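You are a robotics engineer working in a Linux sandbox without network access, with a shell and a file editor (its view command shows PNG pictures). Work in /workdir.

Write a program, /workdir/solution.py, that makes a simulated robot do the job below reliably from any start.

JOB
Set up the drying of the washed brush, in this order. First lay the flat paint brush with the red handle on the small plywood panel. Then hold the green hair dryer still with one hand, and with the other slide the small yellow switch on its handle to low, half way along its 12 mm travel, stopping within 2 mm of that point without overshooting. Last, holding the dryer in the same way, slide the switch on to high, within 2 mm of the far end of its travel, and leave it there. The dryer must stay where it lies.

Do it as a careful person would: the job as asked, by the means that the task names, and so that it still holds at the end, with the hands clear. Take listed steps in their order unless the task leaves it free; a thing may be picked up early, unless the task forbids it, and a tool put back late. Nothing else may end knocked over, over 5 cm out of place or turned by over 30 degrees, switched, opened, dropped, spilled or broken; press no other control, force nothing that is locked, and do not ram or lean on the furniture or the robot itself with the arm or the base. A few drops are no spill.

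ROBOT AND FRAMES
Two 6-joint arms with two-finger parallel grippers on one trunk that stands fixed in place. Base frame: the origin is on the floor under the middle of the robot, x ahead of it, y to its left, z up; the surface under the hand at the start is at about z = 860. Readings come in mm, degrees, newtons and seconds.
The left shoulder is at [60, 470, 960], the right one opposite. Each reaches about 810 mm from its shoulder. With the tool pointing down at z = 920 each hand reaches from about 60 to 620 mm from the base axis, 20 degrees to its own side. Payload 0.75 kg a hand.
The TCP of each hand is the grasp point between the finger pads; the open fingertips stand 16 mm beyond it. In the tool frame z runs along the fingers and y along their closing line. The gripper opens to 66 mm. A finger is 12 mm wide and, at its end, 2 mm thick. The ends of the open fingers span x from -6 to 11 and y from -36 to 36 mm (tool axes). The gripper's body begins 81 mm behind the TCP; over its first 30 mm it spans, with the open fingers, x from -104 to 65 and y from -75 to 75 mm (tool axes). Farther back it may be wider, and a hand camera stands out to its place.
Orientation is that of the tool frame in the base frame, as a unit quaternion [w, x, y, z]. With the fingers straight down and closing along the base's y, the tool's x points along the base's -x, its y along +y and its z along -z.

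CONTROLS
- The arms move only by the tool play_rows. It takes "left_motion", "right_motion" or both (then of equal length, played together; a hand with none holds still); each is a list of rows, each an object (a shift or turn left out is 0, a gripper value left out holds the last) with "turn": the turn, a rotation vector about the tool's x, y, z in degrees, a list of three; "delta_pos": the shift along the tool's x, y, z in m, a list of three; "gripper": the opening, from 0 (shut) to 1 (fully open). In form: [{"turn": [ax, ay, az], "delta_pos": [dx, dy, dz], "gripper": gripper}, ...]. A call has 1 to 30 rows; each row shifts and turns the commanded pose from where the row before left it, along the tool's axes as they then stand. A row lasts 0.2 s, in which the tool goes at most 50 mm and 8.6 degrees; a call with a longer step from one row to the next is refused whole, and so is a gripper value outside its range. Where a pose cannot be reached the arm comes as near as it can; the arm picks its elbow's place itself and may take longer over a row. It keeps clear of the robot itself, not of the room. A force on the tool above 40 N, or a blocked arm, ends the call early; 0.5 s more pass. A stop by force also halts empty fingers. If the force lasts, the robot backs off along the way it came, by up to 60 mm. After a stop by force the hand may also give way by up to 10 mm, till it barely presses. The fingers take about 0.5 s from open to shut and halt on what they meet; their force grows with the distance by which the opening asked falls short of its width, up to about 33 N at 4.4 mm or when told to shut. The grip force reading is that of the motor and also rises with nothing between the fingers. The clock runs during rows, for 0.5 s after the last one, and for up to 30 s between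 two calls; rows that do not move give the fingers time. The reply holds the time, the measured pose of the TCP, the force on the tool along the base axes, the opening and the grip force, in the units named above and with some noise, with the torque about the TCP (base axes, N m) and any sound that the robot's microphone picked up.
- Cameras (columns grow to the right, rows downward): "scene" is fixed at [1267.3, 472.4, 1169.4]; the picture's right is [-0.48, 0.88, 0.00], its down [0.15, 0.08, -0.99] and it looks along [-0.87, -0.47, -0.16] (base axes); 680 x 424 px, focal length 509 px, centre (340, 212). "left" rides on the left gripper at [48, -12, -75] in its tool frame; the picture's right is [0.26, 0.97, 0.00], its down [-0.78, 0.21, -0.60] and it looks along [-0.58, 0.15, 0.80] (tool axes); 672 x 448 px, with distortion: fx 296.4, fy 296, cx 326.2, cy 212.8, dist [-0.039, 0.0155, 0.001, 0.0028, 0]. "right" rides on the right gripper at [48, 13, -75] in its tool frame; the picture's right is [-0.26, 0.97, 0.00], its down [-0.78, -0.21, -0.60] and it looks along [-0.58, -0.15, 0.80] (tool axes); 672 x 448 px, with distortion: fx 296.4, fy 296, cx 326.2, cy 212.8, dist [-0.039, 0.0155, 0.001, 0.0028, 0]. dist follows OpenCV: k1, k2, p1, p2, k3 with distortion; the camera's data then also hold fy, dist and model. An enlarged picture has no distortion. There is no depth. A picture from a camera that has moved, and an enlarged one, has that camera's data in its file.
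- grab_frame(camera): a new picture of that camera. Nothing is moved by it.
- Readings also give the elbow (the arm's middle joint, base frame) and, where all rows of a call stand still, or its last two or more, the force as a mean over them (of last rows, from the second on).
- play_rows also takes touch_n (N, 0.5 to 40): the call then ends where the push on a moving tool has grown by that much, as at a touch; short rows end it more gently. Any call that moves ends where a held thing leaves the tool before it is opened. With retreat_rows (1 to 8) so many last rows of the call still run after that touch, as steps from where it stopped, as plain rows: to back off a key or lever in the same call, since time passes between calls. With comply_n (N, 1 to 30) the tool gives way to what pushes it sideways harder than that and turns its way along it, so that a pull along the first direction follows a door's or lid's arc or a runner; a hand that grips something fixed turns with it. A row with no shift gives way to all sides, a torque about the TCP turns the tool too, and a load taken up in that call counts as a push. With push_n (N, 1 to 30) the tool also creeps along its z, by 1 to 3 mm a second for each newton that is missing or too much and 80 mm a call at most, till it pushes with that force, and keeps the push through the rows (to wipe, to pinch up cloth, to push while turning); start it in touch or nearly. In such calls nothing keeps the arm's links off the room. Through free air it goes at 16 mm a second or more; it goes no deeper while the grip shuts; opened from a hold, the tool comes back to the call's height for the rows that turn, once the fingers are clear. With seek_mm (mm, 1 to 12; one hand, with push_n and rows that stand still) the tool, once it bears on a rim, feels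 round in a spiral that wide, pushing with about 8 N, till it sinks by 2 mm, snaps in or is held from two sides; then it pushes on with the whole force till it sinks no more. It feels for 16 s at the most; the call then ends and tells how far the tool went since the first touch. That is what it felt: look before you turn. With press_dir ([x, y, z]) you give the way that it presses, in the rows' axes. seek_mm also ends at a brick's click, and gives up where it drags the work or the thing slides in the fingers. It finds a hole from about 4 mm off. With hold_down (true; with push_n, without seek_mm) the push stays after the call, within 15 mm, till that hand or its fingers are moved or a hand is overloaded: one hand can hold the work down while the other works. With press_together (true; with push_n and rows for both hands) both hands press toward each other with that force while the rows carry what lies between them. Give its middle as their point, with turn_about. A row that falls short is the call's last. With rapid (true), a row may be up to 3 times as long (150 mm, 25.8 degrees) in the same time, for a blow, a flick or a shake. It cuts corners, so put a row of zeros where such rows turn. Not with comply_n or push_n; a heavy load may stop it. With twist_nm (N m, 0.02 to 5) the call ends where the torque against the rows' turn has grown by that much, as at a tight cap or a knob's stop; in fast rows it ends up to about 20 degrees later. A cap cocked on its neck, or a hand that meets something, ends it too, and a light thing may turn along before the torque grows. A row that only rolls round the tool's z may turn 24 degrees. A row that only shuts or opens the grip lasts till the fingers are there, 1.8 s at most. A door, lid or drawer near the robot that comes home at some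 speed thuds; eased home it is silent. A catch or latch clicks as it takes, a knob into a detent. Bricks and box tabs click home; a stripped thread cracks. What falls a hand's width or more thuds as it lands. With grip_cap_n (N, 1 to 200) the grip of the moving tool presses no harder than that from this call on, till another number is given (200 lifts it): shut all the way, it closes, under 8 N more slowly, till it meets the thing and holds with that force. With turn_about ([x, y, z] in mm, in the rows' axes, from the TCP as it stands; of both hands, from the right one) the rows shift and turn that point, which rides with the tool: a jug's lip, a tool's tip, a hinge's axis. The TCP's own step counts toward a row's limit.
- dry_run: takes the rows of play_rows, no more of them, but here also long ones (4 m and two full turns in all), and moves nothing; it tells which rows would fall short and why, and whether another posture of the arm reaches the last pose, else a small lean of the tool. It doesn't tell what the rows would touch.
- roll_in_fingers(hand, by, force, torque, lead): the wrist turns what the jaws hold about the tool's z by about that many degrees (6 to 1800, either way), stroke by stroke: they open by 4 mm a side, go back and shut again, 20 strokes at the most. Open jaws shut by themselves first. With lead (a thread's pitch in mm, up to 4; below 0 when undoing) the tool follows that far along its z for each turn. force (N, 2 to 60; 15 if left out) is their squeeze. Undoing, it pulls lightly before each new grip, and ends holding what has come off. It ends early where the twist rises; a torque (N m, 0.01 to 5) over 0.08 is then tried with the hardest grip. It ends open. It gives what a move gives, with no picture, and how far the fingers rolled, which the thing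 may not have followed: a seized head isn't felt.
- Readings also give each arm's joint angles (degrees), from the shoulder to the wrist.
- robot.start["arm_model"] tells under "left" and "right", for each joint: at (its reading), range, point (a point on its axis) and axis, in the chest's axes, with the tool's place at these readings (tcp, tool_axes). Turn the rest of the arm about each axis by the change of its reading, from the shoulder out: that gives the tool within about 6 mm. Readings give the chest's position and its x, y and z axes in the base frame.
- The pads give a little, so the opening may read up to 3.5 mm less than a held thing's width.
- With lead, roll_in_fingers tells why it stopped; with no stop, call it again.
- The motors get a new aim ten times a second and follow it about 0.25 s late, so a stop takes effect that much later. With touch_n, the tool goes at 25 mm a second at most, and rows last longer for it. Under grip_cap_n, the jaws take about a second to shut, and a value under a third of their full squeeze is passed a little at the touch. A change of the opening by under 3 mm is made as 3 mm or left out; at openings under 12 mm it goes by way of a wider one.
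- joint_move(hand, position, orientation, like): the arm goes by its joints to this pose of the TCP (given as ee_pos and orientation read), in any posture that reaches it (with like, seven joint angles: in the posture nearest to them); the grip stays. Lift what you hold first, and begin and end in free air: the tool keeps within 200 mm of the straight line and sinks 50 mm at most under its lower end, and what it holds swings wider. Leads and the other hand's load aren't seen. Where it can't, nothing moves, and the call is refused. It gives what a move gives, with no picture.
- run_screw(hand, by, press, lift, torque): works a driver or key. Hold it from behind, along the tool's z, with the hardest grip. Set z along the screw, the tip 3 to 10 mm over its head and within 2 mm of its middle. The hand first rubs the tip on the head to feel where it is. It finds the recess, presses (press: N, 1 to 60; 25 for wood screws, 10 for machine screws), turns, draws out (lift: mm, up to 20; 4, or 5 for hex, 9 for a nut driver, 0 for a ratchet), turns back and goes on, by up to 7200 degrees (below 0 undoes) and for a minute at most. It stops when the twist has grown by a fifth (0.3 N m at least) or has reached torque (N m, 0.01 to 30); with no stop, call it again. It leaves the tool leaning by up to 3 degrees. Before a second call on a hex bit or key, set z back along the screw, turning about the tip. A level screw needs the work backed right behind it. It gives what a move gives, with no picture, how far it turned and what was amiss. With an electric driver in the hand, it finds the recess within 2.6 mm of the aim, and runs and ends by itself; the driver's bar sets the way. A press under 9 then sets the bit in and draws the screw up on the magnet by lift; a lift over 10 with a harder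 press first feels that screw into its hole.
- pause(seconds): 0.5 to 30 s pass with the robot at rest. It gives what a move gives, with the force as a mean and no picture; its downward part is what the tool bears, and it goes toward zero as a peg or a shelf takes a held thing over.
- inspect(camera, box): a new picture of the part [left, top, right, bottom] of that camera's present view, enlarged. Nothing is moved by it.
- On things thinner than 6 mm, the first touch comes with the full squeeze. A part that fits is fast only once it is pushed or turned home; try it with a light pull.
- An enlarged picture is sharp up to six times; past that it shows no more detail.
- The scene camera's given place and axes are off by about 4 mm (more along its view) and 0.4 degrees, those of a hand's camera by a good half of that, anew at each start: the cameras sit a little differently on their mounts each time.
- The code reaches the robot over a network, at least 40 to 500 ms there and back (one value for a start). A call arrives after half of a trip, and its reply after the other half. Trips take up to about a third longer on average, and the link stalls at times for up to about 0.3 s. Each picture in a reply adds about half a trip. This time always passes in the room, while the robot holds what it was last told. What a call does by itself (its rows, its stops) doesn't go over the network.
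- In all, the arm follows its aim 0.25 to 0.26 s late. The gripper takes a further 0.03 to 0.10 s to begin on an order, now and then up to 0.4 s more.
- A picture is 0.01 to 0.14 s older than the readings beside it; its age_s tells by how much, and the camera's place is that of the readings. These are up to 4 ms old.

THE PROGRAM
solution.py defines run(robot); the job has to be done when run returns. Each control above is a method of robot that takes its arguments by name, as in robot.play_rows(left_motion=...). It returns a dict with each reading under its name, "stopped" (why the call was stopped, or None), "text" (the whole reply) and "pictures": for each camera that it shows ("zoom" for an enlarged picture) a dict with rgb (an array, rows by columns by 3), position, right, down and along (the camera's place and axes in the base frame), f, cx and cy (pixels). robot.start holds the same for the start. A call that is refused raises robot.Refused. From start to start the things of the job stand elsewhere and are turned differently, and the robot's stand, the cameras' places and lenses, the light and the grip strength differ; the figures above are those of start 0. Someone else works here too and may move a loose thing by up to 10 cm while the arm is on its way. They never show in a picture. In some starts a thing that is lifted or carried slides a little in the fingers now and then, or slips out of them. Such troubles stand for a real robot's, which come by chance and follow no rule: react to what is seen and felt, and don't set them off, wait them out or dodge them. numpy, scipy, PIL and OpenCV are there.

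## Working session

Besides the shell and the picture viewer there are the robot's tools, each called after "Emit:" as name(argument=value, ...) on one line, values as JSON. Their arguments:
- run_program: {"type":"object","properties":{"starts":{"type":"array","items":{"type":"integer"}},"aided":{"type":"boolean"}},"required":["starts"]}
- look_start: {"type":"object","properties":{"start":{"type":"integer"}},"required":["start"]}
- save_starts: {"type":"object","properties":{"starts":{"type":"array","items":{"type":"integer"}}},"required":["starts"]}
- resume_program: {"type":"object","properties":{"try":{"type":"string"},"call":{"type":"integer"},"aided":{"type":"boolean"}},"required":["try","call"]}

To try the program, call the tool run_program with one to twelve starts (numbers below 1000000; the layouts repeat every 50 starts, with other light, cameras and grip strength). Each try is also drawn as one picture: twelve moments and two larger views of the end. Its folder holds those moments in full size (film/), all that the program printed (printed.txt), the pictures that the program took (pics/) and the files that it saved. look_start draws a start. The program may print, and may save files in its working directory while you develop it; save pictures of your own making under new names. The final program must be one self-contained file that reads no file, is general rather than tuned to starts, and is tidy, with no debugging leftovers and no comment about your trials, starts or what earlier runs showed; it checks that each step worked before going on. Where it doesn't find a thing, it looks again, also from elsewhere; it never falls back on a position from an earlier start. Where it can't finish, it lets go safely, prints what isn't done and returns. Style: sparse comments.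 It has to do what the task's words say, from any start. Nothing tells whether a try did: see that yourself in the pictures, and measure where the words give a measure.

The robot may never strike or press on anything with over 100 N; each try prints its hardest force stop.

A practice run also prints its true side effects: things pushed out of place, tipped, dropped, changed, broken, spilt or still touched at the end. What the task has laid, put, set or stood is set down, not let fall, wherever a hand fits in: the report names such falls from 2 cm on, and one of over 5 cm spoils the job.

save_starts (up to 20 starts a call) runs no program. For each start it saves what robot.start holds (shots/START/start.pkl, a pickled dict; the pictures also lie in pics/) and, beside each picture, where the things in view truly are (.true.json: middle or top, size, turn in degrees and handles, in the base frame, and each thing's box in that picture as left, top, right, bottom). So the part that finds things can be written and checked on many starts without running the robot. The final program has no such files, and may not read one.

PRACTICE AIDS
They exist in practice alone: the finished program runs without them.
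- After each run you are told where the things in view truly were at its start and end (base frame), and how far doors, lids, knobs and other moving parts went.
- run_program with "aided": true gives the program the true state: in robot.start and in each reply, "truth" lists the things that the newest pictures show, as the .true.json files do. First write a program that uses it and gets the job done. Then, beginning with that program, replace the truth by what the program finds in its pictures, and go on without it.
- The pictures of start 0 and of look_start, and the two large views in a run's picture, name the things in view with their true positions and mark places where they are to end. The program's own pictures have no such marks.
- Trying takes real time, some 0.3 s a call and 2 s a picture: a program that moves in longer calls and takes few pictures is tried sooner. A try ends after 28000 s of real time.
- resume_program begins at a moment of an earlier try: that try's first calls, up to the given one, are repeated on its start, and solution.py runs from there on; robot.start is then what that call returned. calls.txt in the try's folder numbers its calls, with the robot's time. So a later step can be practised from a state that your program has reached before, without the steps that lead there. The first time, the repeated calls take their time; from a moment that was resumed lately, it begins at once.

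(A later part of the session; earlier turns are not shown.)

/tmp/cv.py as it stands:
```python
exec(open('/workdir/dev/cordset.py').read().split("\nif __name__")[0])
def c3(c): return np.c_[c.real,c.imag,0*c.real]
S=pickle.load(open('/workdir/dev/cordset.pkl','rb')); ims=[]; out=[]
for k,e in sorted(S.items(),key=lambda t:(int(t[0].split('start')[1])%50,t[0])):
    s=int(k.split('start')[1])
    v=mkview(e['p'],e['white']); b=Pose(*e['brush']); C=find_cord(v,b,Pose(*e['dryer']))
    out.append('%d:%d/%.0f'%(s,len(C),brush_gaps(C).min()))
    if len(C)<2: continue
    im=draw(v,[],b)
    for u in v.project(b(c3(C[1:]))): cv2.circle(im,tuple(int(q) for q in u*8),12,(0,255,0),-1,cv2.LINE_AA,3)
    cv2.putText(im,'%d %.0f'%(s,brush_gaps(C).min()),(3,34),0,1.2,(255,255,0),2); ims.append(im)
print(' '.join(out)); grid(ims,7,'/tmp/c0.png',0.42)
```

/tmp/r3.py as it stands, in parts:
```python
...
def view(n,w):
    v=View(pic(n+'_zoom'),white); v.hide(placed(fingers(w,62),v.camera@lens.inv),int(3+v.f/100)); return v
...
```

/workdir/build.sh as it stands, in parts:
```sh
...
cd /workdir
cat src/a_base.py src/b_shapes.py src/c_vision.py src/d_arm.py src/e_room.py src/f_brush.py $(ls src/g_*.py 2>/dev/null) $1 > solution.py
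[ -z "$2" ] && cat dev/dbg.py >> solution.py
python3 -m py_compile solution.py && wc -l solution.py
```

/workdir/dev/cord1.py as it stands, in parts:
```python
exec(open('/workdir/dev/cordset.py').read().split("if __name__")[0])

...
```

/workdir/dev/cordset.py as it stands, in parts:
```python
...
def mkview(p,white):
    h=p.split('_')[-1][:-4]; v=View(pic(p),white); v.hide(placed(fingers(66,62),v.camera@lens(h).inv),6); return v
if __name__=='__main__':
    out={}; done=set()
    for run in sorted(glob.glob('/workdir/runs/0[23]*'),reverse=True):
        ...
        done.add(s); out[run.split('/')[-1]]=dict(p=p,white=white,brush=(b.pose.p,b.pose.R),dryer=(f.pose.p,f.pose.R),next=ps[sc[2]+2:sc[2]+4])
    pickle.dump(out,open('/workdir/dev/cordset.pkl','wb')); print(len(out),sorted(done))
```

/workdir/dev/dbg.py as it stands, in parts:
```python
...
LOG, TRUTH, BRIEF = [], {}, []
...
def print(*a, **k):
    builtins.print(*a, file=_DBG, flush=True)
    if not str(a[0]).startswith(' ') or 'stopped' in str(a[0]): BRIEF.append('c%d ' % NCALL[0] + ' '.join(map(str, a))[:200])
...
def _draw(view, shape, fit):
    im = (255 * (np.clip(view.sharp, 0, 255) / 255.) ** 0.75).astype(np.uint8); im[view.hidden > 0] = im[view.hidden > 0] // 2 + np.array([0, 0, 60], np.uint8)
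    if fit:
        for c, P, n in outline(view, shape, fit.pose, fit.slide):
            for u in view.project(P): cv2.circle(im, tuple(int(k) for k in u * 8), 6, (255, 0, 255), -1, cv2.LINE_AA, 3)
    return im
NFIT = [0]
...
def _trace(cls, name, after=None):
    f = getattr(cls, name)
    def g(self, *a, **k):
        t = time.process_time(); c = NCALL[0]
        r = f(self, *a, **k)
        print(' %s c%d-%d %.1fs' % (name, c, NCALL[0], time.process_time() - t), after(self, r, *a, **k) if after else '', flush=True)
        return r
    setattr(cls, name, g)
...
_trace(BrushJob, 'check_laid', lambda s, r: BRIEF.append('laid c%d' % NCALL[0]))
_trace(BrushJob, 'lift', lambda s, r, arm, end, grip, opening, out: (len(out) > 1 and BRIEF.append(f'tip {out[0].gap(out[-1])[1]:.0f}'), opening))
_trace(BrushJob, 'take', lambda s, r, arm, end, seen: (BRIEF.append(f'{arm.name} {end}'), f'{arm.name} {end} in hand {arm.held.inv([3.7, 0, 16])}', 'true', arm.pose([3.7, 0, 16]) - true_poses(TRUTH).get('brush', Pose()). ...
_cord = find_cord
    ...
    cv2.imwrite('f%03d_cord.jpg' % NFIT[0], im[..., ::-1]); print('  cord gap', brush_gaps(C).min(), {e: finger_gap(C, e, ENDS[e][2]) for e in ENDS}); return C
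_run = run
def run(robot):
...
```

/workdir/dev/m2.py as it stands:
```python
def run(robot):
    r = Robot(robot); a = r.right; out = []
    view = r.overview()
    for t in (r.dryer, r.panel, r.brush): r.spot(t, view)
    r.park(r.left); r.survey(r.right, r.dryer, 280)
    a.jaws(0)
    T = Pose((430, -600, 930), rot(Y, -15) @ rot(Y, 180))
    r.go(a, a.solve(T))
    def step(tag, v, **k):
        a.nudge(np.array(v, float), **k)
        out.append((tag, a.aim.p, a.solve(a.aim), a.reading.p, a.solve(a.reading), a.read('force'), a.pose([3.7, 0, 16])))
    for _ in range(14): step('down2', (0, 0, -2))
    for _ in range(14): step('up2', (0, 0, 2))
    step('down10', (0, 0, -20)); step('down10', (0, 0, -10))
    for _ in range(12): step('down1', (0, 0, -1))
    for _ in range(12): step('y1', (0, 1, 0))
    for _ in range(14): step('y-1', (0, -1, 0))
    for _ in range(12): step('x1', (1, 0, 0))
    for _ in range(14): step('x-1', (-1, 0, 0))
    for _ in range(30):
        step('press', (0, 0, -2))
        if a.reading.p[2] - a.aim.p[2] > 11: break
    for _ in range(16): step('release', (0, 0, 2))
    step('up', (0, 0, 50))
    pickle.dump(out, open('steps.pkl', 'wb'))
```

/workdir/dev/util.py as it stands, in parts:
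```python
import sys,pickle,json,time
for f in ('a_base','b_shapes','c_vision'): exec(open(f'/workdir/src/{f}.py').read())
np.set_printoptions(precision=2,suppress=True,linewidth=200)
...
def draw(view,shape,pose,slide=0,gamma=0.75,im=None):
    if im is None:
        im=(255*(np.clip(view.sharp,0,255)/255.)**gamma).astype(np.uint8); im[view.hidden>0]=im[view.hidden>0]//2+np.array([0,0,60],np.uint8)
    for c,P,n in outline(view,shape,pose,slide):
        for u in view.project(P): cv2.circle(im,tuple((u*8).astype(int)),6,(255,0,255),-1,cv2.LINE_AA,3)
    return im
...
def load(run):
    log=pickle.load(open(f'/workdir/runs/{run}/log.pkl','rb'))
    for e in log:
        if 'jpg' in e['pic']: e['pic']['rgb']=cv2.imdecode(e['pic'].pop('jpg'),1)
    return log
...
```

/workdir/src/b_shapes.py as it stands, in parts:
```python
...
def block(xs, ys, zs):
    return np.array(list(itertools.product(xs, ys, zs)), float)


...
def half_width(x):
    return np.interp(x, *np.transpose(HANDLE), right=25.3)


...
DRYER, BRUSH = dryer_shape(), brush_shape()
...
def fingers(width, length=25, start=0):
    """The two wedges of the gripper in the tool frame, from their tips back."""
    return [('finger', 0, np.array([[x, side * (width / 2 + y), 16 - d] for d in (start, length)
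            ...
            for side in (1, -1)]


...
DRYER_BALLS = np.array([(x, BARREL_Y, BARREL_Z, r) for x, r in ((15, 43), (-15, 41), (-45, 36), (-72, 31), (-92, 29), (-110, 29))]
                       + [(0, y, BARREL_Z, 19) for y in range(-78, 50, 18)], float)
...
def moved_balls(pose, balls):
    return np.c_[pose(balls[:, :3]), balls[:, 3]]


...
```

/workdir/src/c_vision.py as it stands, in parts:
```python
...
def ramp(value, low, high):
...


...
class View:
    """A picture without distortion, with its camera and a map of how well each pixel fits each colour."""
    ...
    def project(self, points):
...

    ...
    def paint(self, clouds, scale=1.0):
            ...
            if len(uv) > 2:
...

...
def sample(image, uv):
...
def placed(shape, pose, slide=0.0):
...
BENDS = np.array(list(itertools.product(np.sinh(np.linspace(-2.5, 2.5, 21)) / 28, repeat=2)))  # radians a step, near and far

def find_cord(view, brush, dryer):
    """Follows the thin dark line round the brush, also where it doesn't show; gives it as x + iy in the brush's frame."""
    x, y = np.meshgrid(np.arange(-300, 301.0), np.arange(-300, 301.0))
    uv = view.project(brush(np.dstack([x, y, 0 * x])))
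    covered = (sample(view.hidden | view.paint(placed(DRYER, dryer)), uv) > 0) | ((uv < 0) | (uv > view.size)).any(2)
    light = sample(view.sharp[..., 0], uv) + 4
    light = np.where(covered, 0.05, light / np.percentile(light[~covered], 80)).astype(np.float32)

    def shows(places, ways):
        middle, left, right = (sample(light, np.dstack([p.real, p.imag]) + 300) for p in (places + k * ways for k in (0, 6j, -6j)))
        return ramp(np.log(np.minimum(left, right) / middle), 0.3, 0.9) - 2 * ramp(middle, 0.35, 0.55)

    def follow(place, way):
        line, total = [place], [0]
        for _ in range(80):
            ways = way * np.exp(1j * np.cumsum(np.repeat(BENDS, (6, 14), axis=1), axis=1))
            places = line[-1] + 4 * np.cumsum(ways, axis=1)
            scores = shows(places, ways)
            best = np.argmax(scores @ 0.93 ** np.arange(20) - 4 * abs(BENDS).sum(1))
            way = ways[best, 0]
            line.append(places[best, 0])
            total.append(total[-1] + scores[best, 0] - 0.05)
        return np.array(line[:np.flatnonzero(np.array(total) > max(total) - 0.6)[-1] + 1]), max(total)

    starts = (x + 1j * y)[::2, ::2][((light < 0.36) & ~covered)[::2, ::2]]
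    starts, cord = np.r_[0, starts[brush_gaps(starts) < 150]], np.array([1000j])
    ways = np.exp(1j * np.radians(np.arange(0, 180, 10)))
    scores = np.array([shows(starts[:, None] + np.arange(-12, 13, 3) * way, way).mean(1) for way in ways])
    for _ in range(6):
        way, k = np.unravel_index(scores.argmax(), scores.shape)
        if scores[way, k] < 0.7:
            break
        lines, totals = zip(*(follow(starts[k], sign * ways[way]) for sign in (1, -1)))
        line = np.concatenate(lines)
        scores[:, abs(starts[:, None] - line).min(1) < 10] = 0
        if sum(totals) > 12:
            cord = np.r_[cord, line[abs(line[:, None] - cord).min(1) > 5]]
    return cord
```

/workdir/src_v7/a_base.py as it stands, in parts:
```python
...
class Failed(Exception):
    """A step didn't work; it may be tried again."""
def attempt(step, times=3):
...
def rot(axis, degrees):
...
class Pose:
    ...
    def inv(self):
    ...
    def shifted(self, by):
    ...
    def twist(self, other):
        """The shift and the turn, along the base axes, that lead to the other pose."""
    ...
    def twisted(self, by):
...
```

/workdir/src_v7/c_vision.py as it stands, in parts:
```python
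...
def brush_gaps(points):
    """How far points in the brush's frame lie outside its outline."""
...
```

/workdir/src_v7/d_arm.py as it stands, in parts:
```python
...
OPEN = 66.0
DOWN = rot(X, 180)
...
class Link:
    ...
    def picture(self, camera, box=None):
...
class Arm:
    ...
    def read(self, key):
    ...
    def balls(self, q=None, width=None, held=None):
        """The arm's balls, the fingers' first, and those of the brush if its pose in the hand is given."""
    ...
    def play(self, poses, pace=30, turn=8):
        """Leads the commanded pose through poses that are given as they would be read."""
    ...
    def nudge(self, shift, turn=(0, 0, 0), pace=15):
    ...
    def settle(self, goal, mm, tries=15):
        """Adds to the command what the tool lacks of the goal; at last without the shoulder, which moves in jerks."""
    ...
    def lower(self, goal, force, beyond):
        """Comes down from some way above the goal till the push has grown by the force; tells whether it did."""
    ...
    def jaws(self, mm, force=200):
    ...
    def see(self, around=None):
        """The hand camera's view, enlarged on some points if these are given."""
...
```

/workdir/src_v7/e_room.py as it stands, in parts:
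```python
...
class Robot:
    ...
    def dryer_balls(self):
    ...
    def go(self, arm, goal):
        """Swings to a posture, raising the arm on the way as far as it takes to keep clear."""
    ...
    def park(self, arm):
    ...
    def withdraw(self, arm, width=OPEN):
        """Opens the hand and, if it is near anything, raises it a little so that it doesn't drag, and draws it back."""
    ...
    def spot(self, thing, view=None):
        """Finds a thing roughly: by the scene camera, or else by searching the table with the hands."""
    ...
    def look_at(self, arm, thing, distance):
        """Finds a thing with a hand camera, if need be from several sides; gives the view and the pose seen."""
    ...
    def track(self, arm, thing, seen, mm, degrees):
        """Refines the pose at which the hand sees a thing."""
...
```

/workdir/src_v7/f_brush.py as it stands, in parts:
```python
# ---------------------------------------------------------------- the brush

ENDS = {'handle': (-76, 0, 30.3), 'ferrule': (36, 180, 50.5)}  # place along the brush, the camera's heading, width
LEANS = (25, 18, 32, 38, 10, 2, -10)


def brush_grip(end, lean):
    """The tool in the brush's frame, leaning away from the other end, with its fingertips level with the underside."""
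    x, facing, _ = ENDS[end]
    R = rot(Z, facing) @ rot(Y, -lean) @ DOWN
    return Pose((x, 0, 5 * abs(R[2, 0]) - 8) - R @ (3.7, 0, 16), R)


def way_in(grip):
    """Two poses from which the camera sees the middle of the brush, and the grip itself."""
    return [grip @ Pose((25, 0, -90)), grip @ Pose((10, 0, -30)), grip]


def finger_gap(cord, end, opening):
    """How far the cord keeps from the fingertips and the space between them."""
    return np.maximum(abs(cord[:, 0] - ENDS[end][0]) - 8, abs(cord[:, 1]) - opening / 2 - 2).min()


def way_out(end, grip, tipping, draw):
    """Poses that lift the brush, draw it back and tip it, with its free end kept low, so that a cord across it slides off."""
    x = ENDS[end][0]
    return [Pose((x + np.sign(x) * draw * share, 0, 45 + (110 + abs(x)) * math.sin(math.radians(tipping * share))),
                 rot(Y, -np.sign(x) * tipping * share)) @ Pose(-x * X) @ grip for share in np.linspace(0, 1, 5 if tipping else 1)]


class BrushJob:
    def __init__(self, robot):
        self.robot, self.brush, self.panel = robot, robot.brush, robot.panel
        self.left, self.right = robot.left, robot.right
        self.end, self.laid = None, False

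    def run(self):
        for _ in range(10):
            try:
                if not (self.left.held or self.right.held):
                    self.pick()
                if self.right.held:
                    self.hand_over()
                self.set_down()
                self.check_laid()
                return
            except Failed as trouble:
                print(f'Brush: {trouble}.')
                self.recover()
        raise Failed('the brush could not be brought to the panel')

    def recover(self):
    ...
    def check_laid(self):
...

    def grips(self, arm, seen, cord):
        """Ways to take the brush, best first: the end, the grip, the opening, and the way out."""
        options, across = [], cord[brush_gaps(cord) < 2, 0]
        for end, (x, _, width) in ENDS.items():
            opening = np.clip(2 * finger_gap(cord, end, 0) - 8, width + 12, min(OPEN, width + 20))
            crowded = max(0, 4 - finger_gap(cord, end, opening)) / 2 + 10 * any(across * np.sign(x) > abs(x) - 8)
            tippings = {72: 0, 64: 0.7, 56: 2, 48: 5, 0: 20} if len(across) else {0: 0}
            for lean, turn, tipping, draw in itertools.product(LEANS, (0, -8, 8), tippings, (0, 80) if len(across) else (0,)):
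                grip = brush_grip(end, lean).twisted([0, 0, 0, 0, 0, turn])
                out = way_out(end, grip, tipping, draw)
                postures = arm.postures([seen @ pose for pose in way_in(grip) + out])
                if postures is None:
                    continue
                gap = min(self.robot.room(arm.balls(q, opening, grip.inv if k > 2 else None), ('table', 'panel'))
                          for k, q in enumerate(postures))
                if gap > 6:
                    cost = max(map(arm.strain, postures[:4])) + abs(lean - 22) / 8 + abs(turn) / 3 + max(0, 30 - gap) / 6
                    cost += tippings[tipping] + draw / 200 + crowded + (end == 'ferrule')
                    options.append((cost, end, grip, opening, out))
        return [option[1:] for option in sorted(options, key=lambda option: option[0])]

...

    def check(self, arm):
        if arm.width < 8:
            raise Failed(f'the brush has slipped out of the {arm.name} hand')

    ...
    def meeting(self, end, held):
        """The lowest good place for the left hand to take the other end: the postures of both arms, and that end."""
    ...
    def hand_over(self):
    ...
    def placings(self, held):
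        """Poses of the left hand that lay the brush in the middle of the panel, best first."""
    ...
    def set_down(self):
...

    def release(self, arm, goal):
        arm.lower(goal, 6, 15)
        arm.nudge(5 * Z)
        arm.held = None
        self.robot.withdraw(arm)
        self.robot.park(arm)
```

View /tmp/c0.png

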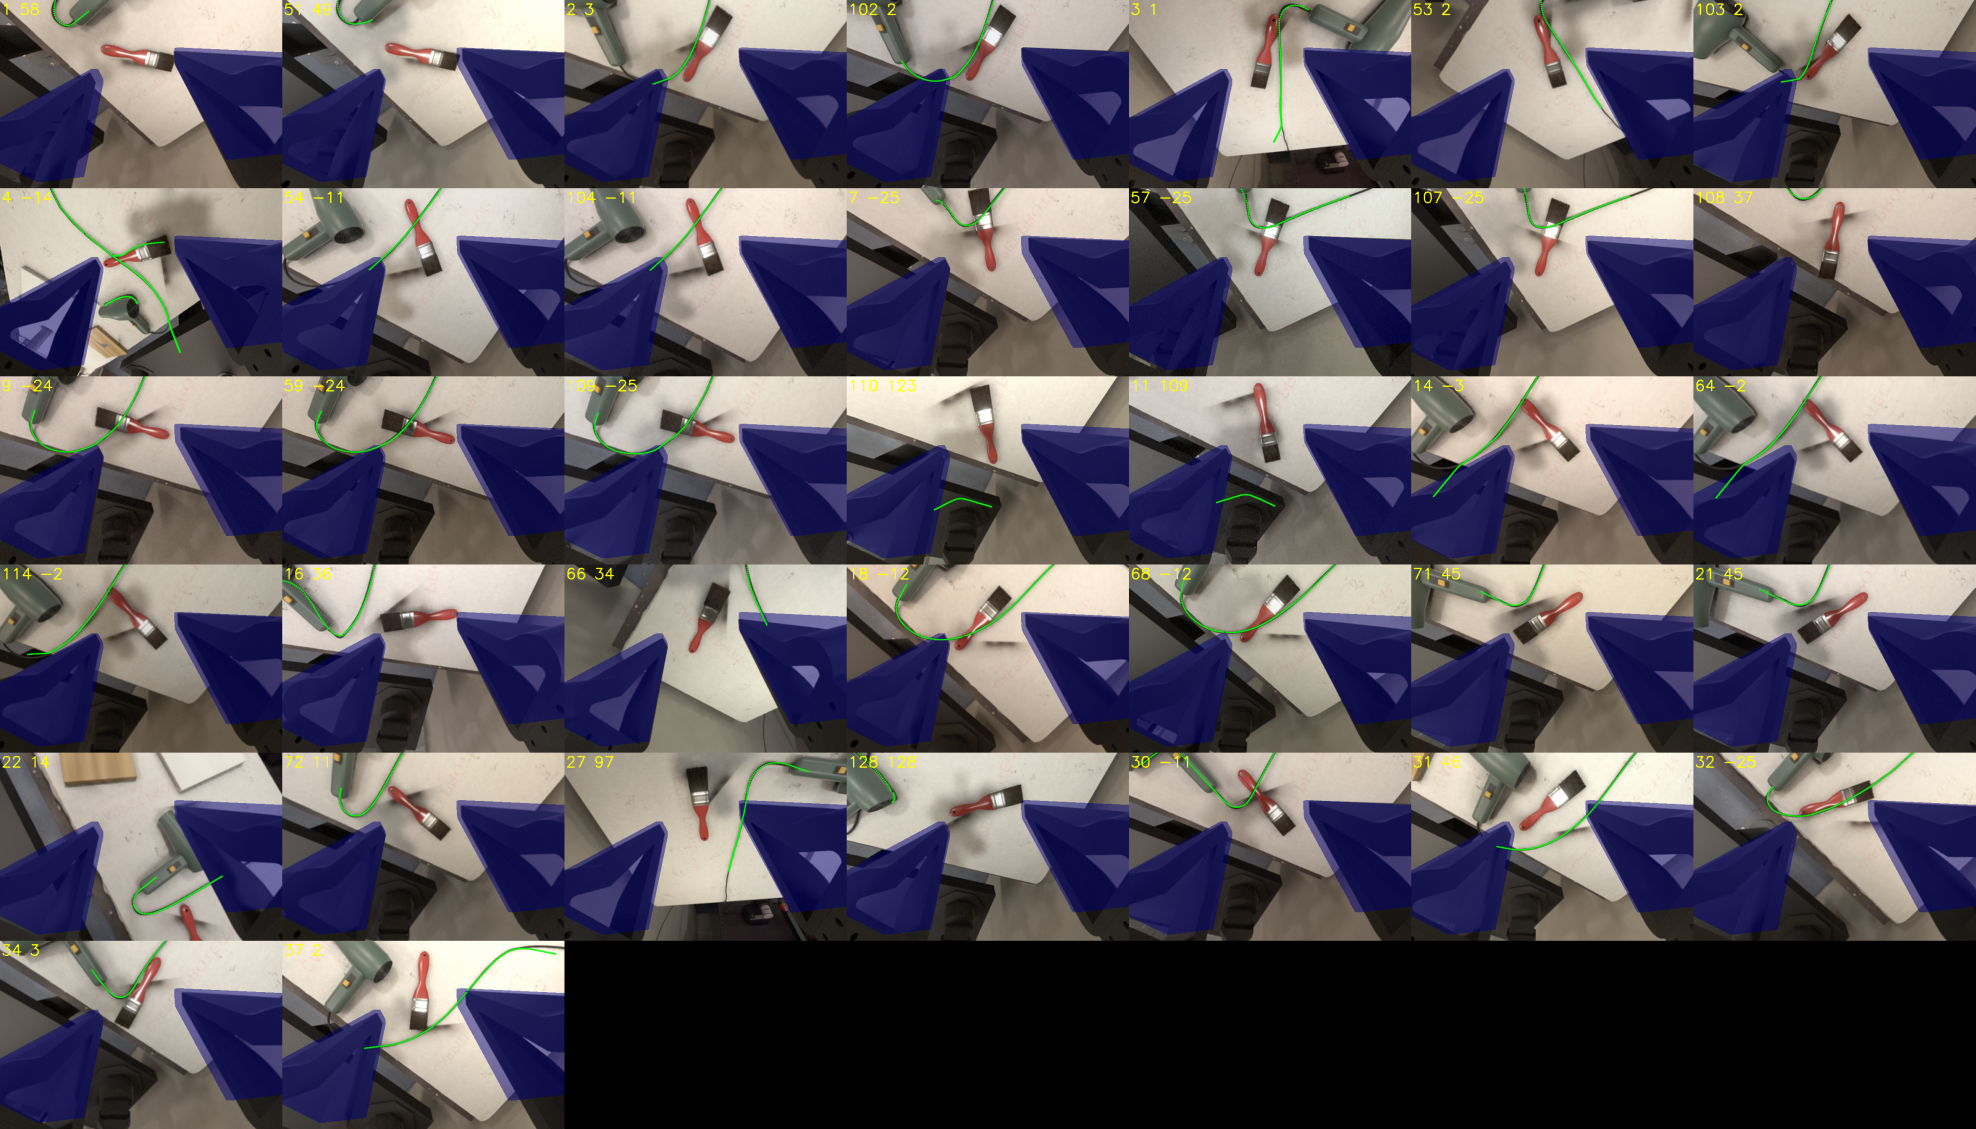

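```bash
cd /workdir; python3 - <<'E'
p='src/c_vision.py'; s=open(p).read()
i=s.index('def find_cord(')
s=s[:i]+'''def find_cord(view, brush, dryer):
    """Follows the thin dark line round the brush, also where it doesn't show; gives it as x + iy in the brush's frame."""
    x, y = np.meshgrid(np.arange(-300, 301.0), np.arange(-300, 301.0))
    uv, grid = view.project(brush(np.dstack([x, y, 0 * x]))), x + 1j * y
    covered = (sample(view.hidden | view.paint(placed(DRYER, dryer)), uv) > 0) | ((uv < 0) | (uv > view.size)).any(2)
    light = sample(view.sharp[..., 0], uv) + 4
    light = np.where(covered, 0, light / np.percentile(light[~covered], 80)).astype(np.float32)

    def shows(places, ways):
        middle, left, right = (sample(light, np.dstack([p.real, p.imag]) + 300) for p in (places + k * ways for k in (0, 6j, -6j)))
        return ramp(np.minimum(left, right) - 1.3 * middle, 0.05, 0.3) - 2 * ramp(middle, 0.35, 0.55)

    def follow(place, way):
        line, total = [place], [0]
        for _ in range(80):
            ways = way * np.exp(1j * np.cumsum(np.repeat(BENDS, (6, 14), axis=1), axis=1))
            places = line[-1] + 4 * np.cumsum(ways, axis=1)
            scores = shows(places, ways)
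            best = np.argmax(scores @ 0.93 ** np.arange(20) - 4 * abs(BENDS).sum(1))
            way = ways[best, 0]
            line.append(places[best, 0])
            total.append(total[-1] + scores[best, 0] - 0.05)
        return np.array(line[:np.flatnonzero(np.array(total) > max(total) - 0.6)[-1] + 1]), max(total)

    cord, ways = np.array([1000j]), np.exp(1j * np.radians(np.arange(0, 180, 10)))
    for _ in range(4):
        starts = np.r_[0, grid[::2, ::2][((light > 0) & (light < 0.36) & (abs(brush_gaps(grid) - 75) < 65))[::2, ::2]]]
        scores = np.array([shows(starts[:, None] + np.arange(-12, 13, 3) * way, way).mean(1) for way in ways])
        way, k = np.unravel_index(scores.argmax(), scores.shape)
        if scores[way, k] < 0.7:
            break
        lines, totals = zip(*(follow(starts[k], sign * ways[way]) for sign in (1, -1)))
        cv2.polylines(light, [np.int32(np.c_[line.real, line.imag] + 300) for line in lines], False, 0, 12)
        if sum(totals) > 10:
            cord = np.concatenate([cord, *lines])
    return cord


'''
open(p,'w').write(s)
E
time python3 /tmp/cv.py
```

```text
50:1/980 100:1/980 1:45/58 51:40/49 2:87/3 102:87/3 3:163/-1 53:117/1 103:86/1 4:286/-12 54:91/-10 104:90/-10 55:1/980 155:1/980 205:1/980 255:1/980 6:1/980 56:1/980 106:1/980 7:71/-25 57:103/-25 107:102/-25 58:38/35 108:48/37 9:138/-24 59:136/-24 109:84/-25 60:1/980 110:1/980 11:1/980 61:1/980 111:1/980 12:1/980 62:1/980 112:1/980 13:1/980 63:1/980 113:1/980 14:104/-1 64:100/-1 114:100/-1 15:1/980 65:1/980 16:67/35 66:56/34 17:1/980 67:1/980 18:217/-12 68:227/-13 19:1/980 69:1/980 20:1/980 70:1/980 71:71/45 21:73/46 22:98/14 72:92/12 23:1/980 24:1/980 74:1/980 25:1/980 75:1/980 125:1/980 26:1/980 76:1/980 27:129/97 128:38/129 178:1/980 28:1/980 78:1/980 29:1/980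 129:1/980 30:87/-12 31:133/46 32:128/-25 33:1/980 34:88/3 35:1/980 36:1/980 37:93/2 38:1/980
real	0m10.832s
user	0m10.933s
sys	0m0.412s
```

View /tmp/c0.png

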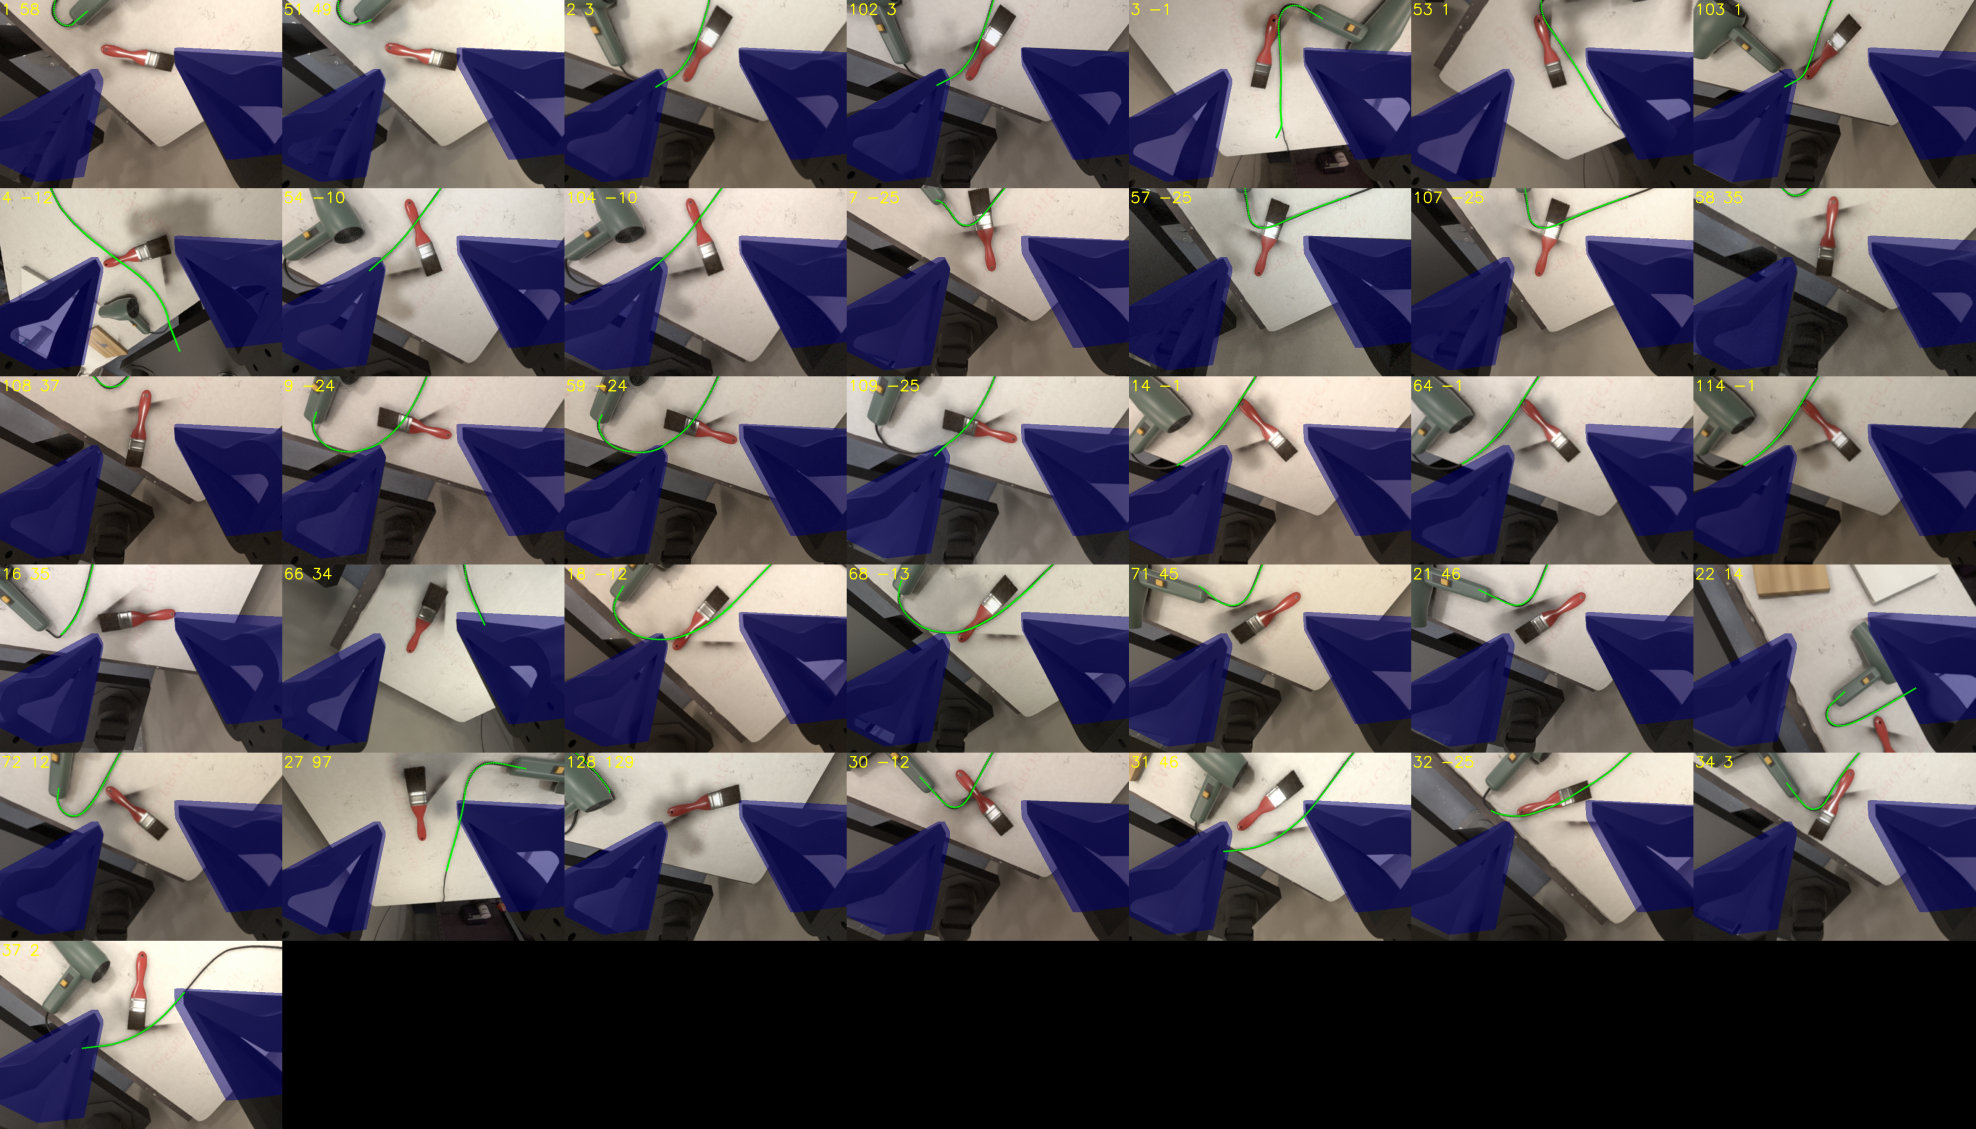

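```bash
cd /workdir; python3 - <<'E'
p='src/f_brush.py'; s=open(p).read()
i=s.index('class BrushJob:')
s='''# ---------------------------------------------------------------- the brush

ENDS = {'handle': (-76, 0), 'ferrule': (36, 180)}  # place along the brush, and the side that the camera is on
PLACES = (-92, -76, -60, -44, -30, 26, 36, 46, 70)
LEANS = (25, 18, 32, 38, 10, 2, -10)


def brush_grip(x, facing, lean, turn=0):
    """The tool in the brush's frame, leaning away from the camera's side, with its fingertips level with the underside."""
    R = rot(Z, facing + turn) @ rot(Y, -lean) @ DOWN
    return Pose((x, 0, 5 * abs(R[2, 0]) - 8) - R @ (3.7, 0, 16), R)


def way_in(grip):
    """Two poses from which the camera sees the brush, and the grip itself."""
    return [grip @ Pose((25, 0, -90)), grip @ Pose((10, 0, -30)), grip]


def finger_room(cord, x):
    """How far the cord keeps from the brush's flanks at a place for the fingers."""
    return np.maximum(abs(cord.imag) - half_width(x), 1.5 * (abs(cord.real - x) - 12)).min(-1)


def slides(brush, cord):
    """Ways to slide the brush out from under the cord, best first: cost, place for the fingers, and the move."""
    far, way, turn = (a.ravel() for a in np.meshgrid(range(20, 200, 20), range(0, 360, 20), range(-60, 61, 15)))
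    shift, share = far * np.exp(1j * np.radians(way)), np.linspace(0, 1, 10)[:, None]
    passing = (cord - shift[:, None, None] * share) * np.exp(-1j * np.radians(turn)[:, None, None] * share)
    gaps = brush_gaps(passing)
    costs = (gaps < 3).any(1).sum(1) / 10 + far / 80 + abs(turn) / 60 + np.maximum(0, 35 - gaps[:, -1].min(1)) / 5
    moves = [Pose((s.real, s.imag, 0), rot(Z, t)) for s, t in zip(shift, turn)]
    ends = np.array([(brush @ move)(np.outer((-100, 0, 100), X)) for move in moves])
    inland = np.minimum([(335, -630), (385, -590), (335, -630)], brush(np.outer((-100, 0, 100), X))[:, :2] - 3)
    costs += 1e3 * (ends[..., :2] < inland).any((1, 2))
    options = []
    for x in PLACES:
        room = finger_room(passing, x)
        tight = np.maximum(0, 16 - room[:, 0]) ** 2 / 20 + np.maximum(0, np.minimum(room[:, 0], 12) - room.min(1)) + 2 * (x > 50)
        options += [(costs[k] + tight[k], x, moves[k]) for k in np.argsort(costs + tight)[:20]]
    return sorted(options, key=lambda option: option[0])


'''+s[i:]
a=s.index('    def grips(self, arm, seen, cord):'); b=s.index('    def check(self, arm):')
s=s[:a]+'''    def effort(self, arm, grip, *brushes):
        """The cost of a grip on the brush where it lies, and of keeping it at further poses of the brush."""
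        postures = arm.postures(way_in(brushes[0] @ grip) + [brush @ grip for brush in brushes])
        if postures is None:
            return math.inf
        gap = min(self.robot.room(arm.balls(q, OPEN - 10, grip.inv if k > 3 else None), ('table', 'panel'), 'table' if k > 3 else '')
                  for k, q in enumerate(postures))
        return max(map(arm.strain, postures)) + max(0, 30 - gap) / 6 if gap > 6 else math.inf

    def grips(self, arm, brush, cord):
        """Ways to lift the brush that don't take the cord along, best first: cost, end and grip."""
        options = []
        for end, (x, facing) in ENDS.items():
            if brush_gaps(cord).min() > 6 and finger_room(cord, x) > 14:
                for lean, turn in itertools.product(LEANS, (0, -8, 8)):
                    grip = brush_grip(x, facing, lean, turn)
                    options.append((self.effort(arm, grip, brush) + abs(lean - 22) / 8 + abs(turn) / 3 + (x > 0), end, grip))
        return sorted((option for option in options if option[0] < math.inf), key=lambda option: option[0])

    def pick(self):
        self.robot.spot(self.brush)
        for arm in (self.left, self.right) if self.brush.pose.p[1] > -120 else (self.right,):
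            view, self.brush.pose = self.robot.look_at(arm, self.brush, 390)
            cord = find_cord(view, self.brush.pose, self.robot.dryer.pose)
            for _, end, grip in self.grips(arm, self.brush.pose, cord)[:25]:
                if self.placings(grip.inv) if arm is self.left else self.meeting(end, grip.inv):
                    self.take(arm, end, self.straddle(arm, ENDS[end][0], grip))
                    arm.nudge(45 * Z, pace=10)
                    return self.check(arm)
            if brush_gaps(cord).min() < 20 and self.slide_clear(arm, cord):
                return
        raise Failed('neither hand has a way to take the brush')

    def slide_clear(self, arm, cord):
        """Slides the brush along the table, away from the cord; tells whether the hand had a way to."""
        brush, best = self.brush.pose, (100,)
        for cost, x, move in slides(brush, cord):
            cost += 3 * self.tangled.count(x)
            if cost < best[0] and self.grips(arm, brush @ move, np.array([1000j])):
                for facing, lean in itertools.product((0, 180), LEANS):
                    grip = brush_grip(x, facing, lean)
                    more = self.effort(arm, grip, brush, brush @ move) + abs(lean - 22) / 12
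                    best = min(best, (cost + more, x, grip, move), key=lambda option: option[0])
        if len(best) == 1:
            return False
        _, x, grip, move = best
        seen = self.straddle(arm, x, grip)
        self.shut(arm, x)
        opening, before = min(OPEN, arm.width + 14), arm.pose
        arm.nudge(12 * Z)
        shift = before.twist(seen @ move @ seen.inv @ before)
        arm.play([arm.aim.twisted(shift * share) for share in np.linspace(0, 1, 6)], 6, 3)
        self.release(arm, arm.pose.shifted((before.p - arm.pose.p) * Z), opening)
        return True

    def straddle(self, arm, x, grip):
        """Brings the fingers down on both sides of the brush, inside the cord if that is near; gives the pose seen."""
        robot, seen = self.robot, self.brush.pose
        robot.go(arm, arm.postures(way_in(seen @ grip))[0])
        for pose, mm in zip(way_in(grip), (8, 4)):
            arm.settle(seen @ pose, 3)
            seen = robot.track(arm, self.brush, seen, mm, 1.5)
        if not np.less(seen.gap(self.brush.pose), (25, 10)).all():
            raise Failed('the brush has been moved')
        room = finger_room(find_cord(arm.see(), seen, robot.dryer.pose), x)
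        arm.jaws(min(OPEN, 2 * half_width(x) + np.clip(room - 2, 4, 20)))
        arm.settle((seen @ grip).shifted(28 * Z), 2.5 if room > 12 else 1)
        if arm.lower(seen @ grip, 6, 6):
            arm.nudge(6 * Z)
        if room < 25:
            cord = find_cord(arm.see(), arm.pose @ grip.inv, robot.dryer.pose)
            if ((abs(cord.real - x) < 5) & (abs(cord.imag) < arm.width / 2)).any():
                self.tangled.append(x)
                raise Failed('the cord lies between the fingers')
        return seen

    def shut(self, arm, x):
        arm.jaws(0)
        if not -6 < arm.width - 2 * half_width(x) < 4:
            raise Failed(f'the {arm.name} hand has missed the brush')

    def take(self, arm, end, seen):
        self.shut(arm, ENDS[end][0])
        self.end, arm.held = end, arm.pose.inv @ seen

'''+s[b:]
s=s.replace("grip = brush_grip(end, lean)\n","grip = brush_grip(*ENDS[end], lean)\n")
s=s.replace("self.end, self.laid = None, False","self.end, self.laid, self.tangled = None, False, []")
s=s.replace('''        for _ in range(10):
            try:
                if not (self.left.held or self.right.held):
                    self.pick()
                if self.right.held:
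                    self.hand_over()
                self.set_down()
                self.check_laid()
                return
''','''        for _ in range(12):
            try:
                if not (self.left.held or self.right.held):
                    self.pick()
                if self.right.held:
                    self.hand_over()
                if self.left.held:
                    self.set_down()
                    return self.check_laid()
''')
s=s.replace('''    def release(self, arm, goal):
        arm.lower(goal, 6, 15)
        arm.nudge(5 * Z)
        arm.held = None
        self.robot.withdraw(arm)
        self.robot.park(arm)
''','''    def release(self, arm, goal, opening=OPEN):
        arm.lower(goal, 6, 15)
        arm.nudge(5 * Z)
        arm.held = None
        self.robot.withdraw(arm, opening)
        self.robot.withdraw(arm)
        self.robot.park(arm)
''')
open(p,'w').write(s)
E
grep -n "room(" src/*.py
```

```text
src/e_room.py:17:    def room(self, balls, touching=()):
src/e_room.py:33:            return min(self.room(balls), ball_gaps(balls, others).min())
src/e_room.py:67:        if min(self.room(balls), ball_gaps(balls, arm.other.balls(held=arm.other.held)).min()) < 60:
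src/e_room.py:78:                if min(self.room(balls), ball_gaps(balls, others).min()) > 40 and all((R @ ray) @ way < 0.94 for way in tried):
src/f_brush.py:19:def finger_room(cord, x):
src/f_brush.py:37:        room = finger_room(passing, x)
src/f_brush.py:99:        gap = min(self.robot.room(arm.balls(q, OPEN - 10, grip.inv if k > 3 else None), ('table', 'panel'), 'table' if k > 3 else '')
src/f_brush.py:107:            if brush_gaps(cord).min() > 6 and finger_room(cord, x) > 14:
src/f_brush.py:158:        room = finger_room(find_cord(arm.see(), seen, robot.dryer.pose), x)
src/f_brush.py:191:                gap, apart = self.robot.room(balls), ball_gaps(balls, others).min()
src/f_brush.py:203:                if giving and self.robot.room(self.right.balls(giving[0], OPEN, held)) > 25:
src/f_brush.py:246:                gap = min(self.robot.room(self.left.balls(q, OPEN), ('panel',)) for q in postures)
src/g_switch.py:128:                gap = min(self.robot.room(each, ('dryer',)) for each in balls)
```

```bash
cd /workdir; python3 - <<'E'
p='src/f_brush.py'; s=open(p).read()
a=s.index('def slides('); b=s.index('class BrushJob:')
s=s[:a]+'''def slides(brush, cord, balls):
    """Ways to slide the brush clear of the cord, past some balls, best first: cost, place for the fingers, and the move."""
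    far, way, turn = (a.ravel() for a in np.meshgrid(range(20, 200, 20), range(0, 360, 20), range(-60, 61, 15)))
    shift, share = far * np.exp(1j * np.radians(way)), np.linspace(0, 1, 10)[:, None]
    moves = [Pose((s.real, s.imag, 0), rot(Z, t)) for s, t in zip(shift, turn)]

    def passing(places):
        return (places - shift[:, None, None] * share) * np.exp(-1j * np.radians(turn)[:, None, None] * share)

    gaps, apart = brush_gaps(passing(cord)), (brush_gaps(passing(brush.inv(balls[:, :3]) @ [1, 1j, 0])) - balls[:, 3]).min(2)
    spine = np.outer((-100, 0, 100), X)
    inland = np.minimum([(335, -630), (385, -590), (335, -630)], brush(spine)[:, :2] - 3)
    on_table = np.array([((brush @ move)(spine)[:, :2] > inland).all() for move in moves])
    costs = (gaps < 3).any(1).sum(1) / 10 + far / 80 + abs(turn) / 60 + np.maximum(0, 35 - gaps[:, -1].min(1)) / 5
    costs += np.maximum(0, np.minimum(apart[:, 0], 25) - apart.min(1)) + 1e3 * ~on_table
    options = []
    for x in PLACES:
        room = finger_room(passing(cord), x)
        tight = np.maximum(0, 16 - room[:, 0]) ** 2 / 20 + np.maximum(0, np.minimum(room[:, 0], 12) - room.min(1)) + 2 * (x > 50)
        options += [(costs[k] + tight[k], x, moves[k]) for k in np.argsort(costs + tight)[:20]]
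    return sorted(options, key=lambda option: option[0])


'''+s[b:]
s=s.replace('''        gap = min(self.robot.room(arm.balls(q, OPEN - 10, grip.inv if k > 3 else None), ('table', 'panel'), 'table' if k > 3 else '')
                  for k, q in enumerate(postures))
''','''        gap = min(self.robot.room(arm.balls(q, OPEN - 10), ('table', 'panel')) for q in postures)
''')
s=s.replace("slides(brush, cord):\n            cost","slides(brush, cord, self.robot.dryer_balls()):\n            cost")
s=s.replace('''        shift = before.twist(seen @ move @ seen.inv @ before)
        arm.play([arm.aim.twisted(shift * share) for share in np.linspace(0, 1, 6)], 6, 3)
''','''        arm.play([seen @ Pose().twisted(share * Pose().twist(move)) @ seen.inv @ arm.aim for share in np.linspace(0, 1, 6)], 6, 3)
''')
s=s.replace('''        self.robot.withdraw(arm, opening)
        self.robot.withdraw(arm)
        self.robot.park(arm)
''','''        self.robot.withdraw(arm, opening)
        self.robot.park(arm)
        arm.jaws(OPEN)
''')
open(p,'w').write(s)

p='dev/dbg.py'; s=open(p).read()
a=s.index("_trace(BrushJob, 'lift'"); b=s.index("_trace(BrushJob, 'take'")
s=s[:a]+'''_slides = slides
def slides(*a):
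    r = _slides(*a); print('  slides', [(round(c, 1), x, m.p[:2].round(), round(m.yaw)) for c, x, m in r[:3]]); return r
_straddle = BrushJob.straddle
def straddle(self, arm, x, grip):
    print('  straddle', x, grip.R[:, 2]); r = _straddle(self, arm, x, grip); BRIEF.append('x%d/%.0f' % (x, arm.width)); return r
BrushJob.straddle = straddle
_trace(BrushJob, 'slide_clear', lambda s, r, *a: (BRIEF.append('slid' if r else 'NOSLIDE'), r))
'''+s[b:]
a=s.index("def find_cord"); b=s.index("_run = run")
s=s[:a]+'''def find_cord(view, brush, dryer):
    C = _cord(view, brush, dryer); im = _draw(view, BRUSH, None); NFIT[0] += 1
    for u in view.project(brush(np.c_[C.real, C.imag, 0 * C.real][1:])): cv2.circle(im, tuple(int(k) for k in np.clip(u, -1e4, 1e4) * 8), 10, (0, 255, 0), -1, cv2.LINE_AA, 3)
    cv2.imwrite('f%03d_cord.jpg' % NFIT[0], im[..., ::-1]); print('  f%03d cord gap %.1f' % (NFIT[0], brush_gaps(C).min()), {x: round(float(finger_room(C, x))) for x in PLACES})
    if brush_gaps(C).min() < 40: BRIEF.append('g%.0f' % brush_gaps(C).min())
    return C
'''+s[b:]
open(p,'w').write(s)
E
cat > dev/e4.py <<'E'


# ---------------------------------------------------------------- experiment
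N = [0]
def snap(robot, tag):
    N[0] += 1
    view = View(robot.link.picture('scene'), robot.white)
    box = view.box(robot.brush.pose(block((-170, 170), (-170, 170), (0, 100))), 0)
    cv2.imwrite('s_%02d_%s.jpg' % (N[0], tag), robot.link.picture('scene', box)['rgb'][..., ::-1])
_release = BrushJob.release
def release(self, arm, *a):
    snap(self.robot, 'slid')
    _release(self, arm, *a)
BrushJob.release = release
def run(robot):
    robot = Robot(robot)
    brush = BrushJob(robot)
    attempt(robot.look_round)
    for _ in range(6):
        try:
            brush.pick()
            if robot.right.held:
                snap(robot, 'out'); robot.right.nudge(80 * Z); snap(robot, 'up')
                break
        except Failed as e:
            print('Brush:', e); brush.recover()
E
./build.sh dev/e4.py
cat > /tmp/pl.py <<'E'
exec(open('/workdir/dev/cordset.py').read().split("\nif __name__")[0])
for f in ('d_arm','e_room','f_brush'): exec(open(f'/workdir/src/{f}.py').read())
def c3(c): return np.c_[c.real,c.imag,0*c.real]
S=pickle.load(open('/workdir/dev/cordset.pkl','rb')); ims=[]; done=set()
for k,e in sorted(S.items(),key=lambda t:(int(t[0].split('start')[1])%50,t[0])):
    s=int(k.split('start')[1])
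    if s%50 not in (2,3,4,7,9,14,18,30,32,34,37,22) or s in(2,4,7,9,14,22,64,57,59,54,53): continue
    v=mkview(e['p'],e['white']); b=Pose(*e['brush']); d=Pose(*e['dryer']); C=find_cord(v,b,d); t=time.time()
    r=slides(b,C,moved_balls(d,DRYER_BALLS)); print(s,'%.1fs'%(time.time()-t),{x:round(float(finger_room(C,x))) for x in PLACES},[(round(float(c),1),x,m.p[:2].round(),round(m.yaw)) for c,x,m in r[:2]])
    c,x,m=r[0]
    im=draw(v,[],b)
    for u in v.project(b(c3(C[1:]))): cv2.circle(im,tuple(int(q) for q in u*8),8,(0,255,0),-1,cv2.LINE_AA,3)
    v.hidden[:]=0; draw(v,BRUSH,b@m,im=im)
    for u in v.project(b([(x,half_width(x)+3,0),(x,-half_width(x)-3,0)])): cv2.circle(im,tuple(int(q) for q in u*8),24,(0,255,255),-1,cv2.LINE_AA,3)
    cv2.putText(im,'%d'%s,(3,34),0,1.2,(255,255,0),2); ims.append(im[:330,80:580])
grid(ims,4,'/tmp/c0.png',0.9)
E
python3 /tmp/pl.py
```

```text
1619 solution.py
102 0.1s {-92: 13, -76: 10, -60: 11, -44: 13, -30: 15, 26: 2, 36: 3, 46: 5, 70: 8} [(0.7, -30, array([-20., -35.]), 0), (0.7, -30, array([ -7., -39.]), 0)]
3 0.3s {-92: -2, -76: 0, -60: 6, -44: 12, -30: 18, 26: 22, 36: 25, 46: 28, 70: 35} [(1.3, -30, array([ -3., -20.]), 15), (1.3, -30, array([ -7., -39.]), 0)]
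103 0.1s {-92: -1, -76: 1, -60: 6, -44: 12, -30: 18, 26: 22, 36: 25, 46: 29, 70: 36} [(1.1, -30, array([ -7., -39.]), 0), (1.1, -30, array([ -3., -20.]), 15)]
104 0.1s {-92: 19, -76: 7, -60: -5, -44: -10, -30: 0, 26: 39, 36: 49, 46: 57, 70: 79} [(2.5, 26, array([120.,   0.]), 0), (2.5, 36, array([120.,   0.]), 0)]
107 0.1s {-92: 172, -76: 148, -60: 124, -44: 100, -30: 79, 26: -1, 36: -11, 46: -17, 70: -7} [(3.5, -92, array([-113.,  -41.]), 0), (3.5, -76, array([-113.,  -41.]), 0)]
109 0.1s {-92: 129, -76: 106, -60: 88, -44: 71, -30: 57, 26: -4, 36: -12, 46: -17, 70: 0} [(3.5, -92, array([-113.,   41.]), -15), (3.5, -76, array([-113.,   41.]), -15)]
114 0.1s {-92: 4, -76: 24, -60: 45, -44: 67, -30: 86, 26: 169, 36: 184, 46: 199, 70: 235} [(1.1, -76, array([40.,  0.]), 0), (1.1, -60, array([40.,  0.]), 0)]
18 0.4s {-92: 2, -76: -6, -60: -12, -44: -10, -30: -3, 26: 1, 36: 3, 46: 6, 70: 11} [(9.4, 70, array([77., 64.]), 0), (9.5, 70, array([113.,  41.]), 0)]
68 0.3s {-92: 1, -76: -7, -60: -13, -44: -8, -30: -2, 26: 1, 36: 3, 46: 5, 70: 10} [(10.2, 70, array([94., 34.]), 0), (10.4, 70, array([77., 64.]), 0)]
72 0.1s {-92: 24, -76: 48, -60: 72, -44: 96, -30: 117, 26: 201, 36: 216, 46: 231, 70: 267} [(0.5, -92, array([38., 14.]), 0), (0.5, -92, array([ 38., -14.]), 0)]
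30 0.1s {-92: 26, -76: 9, -60: -6, -44: -9, -30: 5, 26: 81, 36: 96, 46: 111, 70: 147} [(2.4, 26, array([94., 34.]), 15), (2.4, 26, array([120.,   0.]), 0)]
32 0.2s {-92: -3, -76: -2, -60: 1, -44: 3, -30: 3, 26: -17, 36: -15, 46: -18, 70: -17} [(16.8, -30, array([77., 64.]), 15), (17.5, -44, array([77., 64.]), 15)]
34 0.1s {-92: 1, -76: 3, -60: 6, -44: 10, -30: 12, 26: 3, 36: 7, 46: 12, 70: 29} [(1.7, -30, array([-7., 39.]), 0), (1.7, -30, array([ 7., 39.]), 0)]
37 0.1s {-92: 118, -76: 109, -60: 102, -44: 95, -30: 88, 26: 49, 36: 42, 46: 36, 70: 21} [(0.9, -92, array([-46., -39.]), 0), (0.9, -92, array([-10., -17.]), -30)]
```

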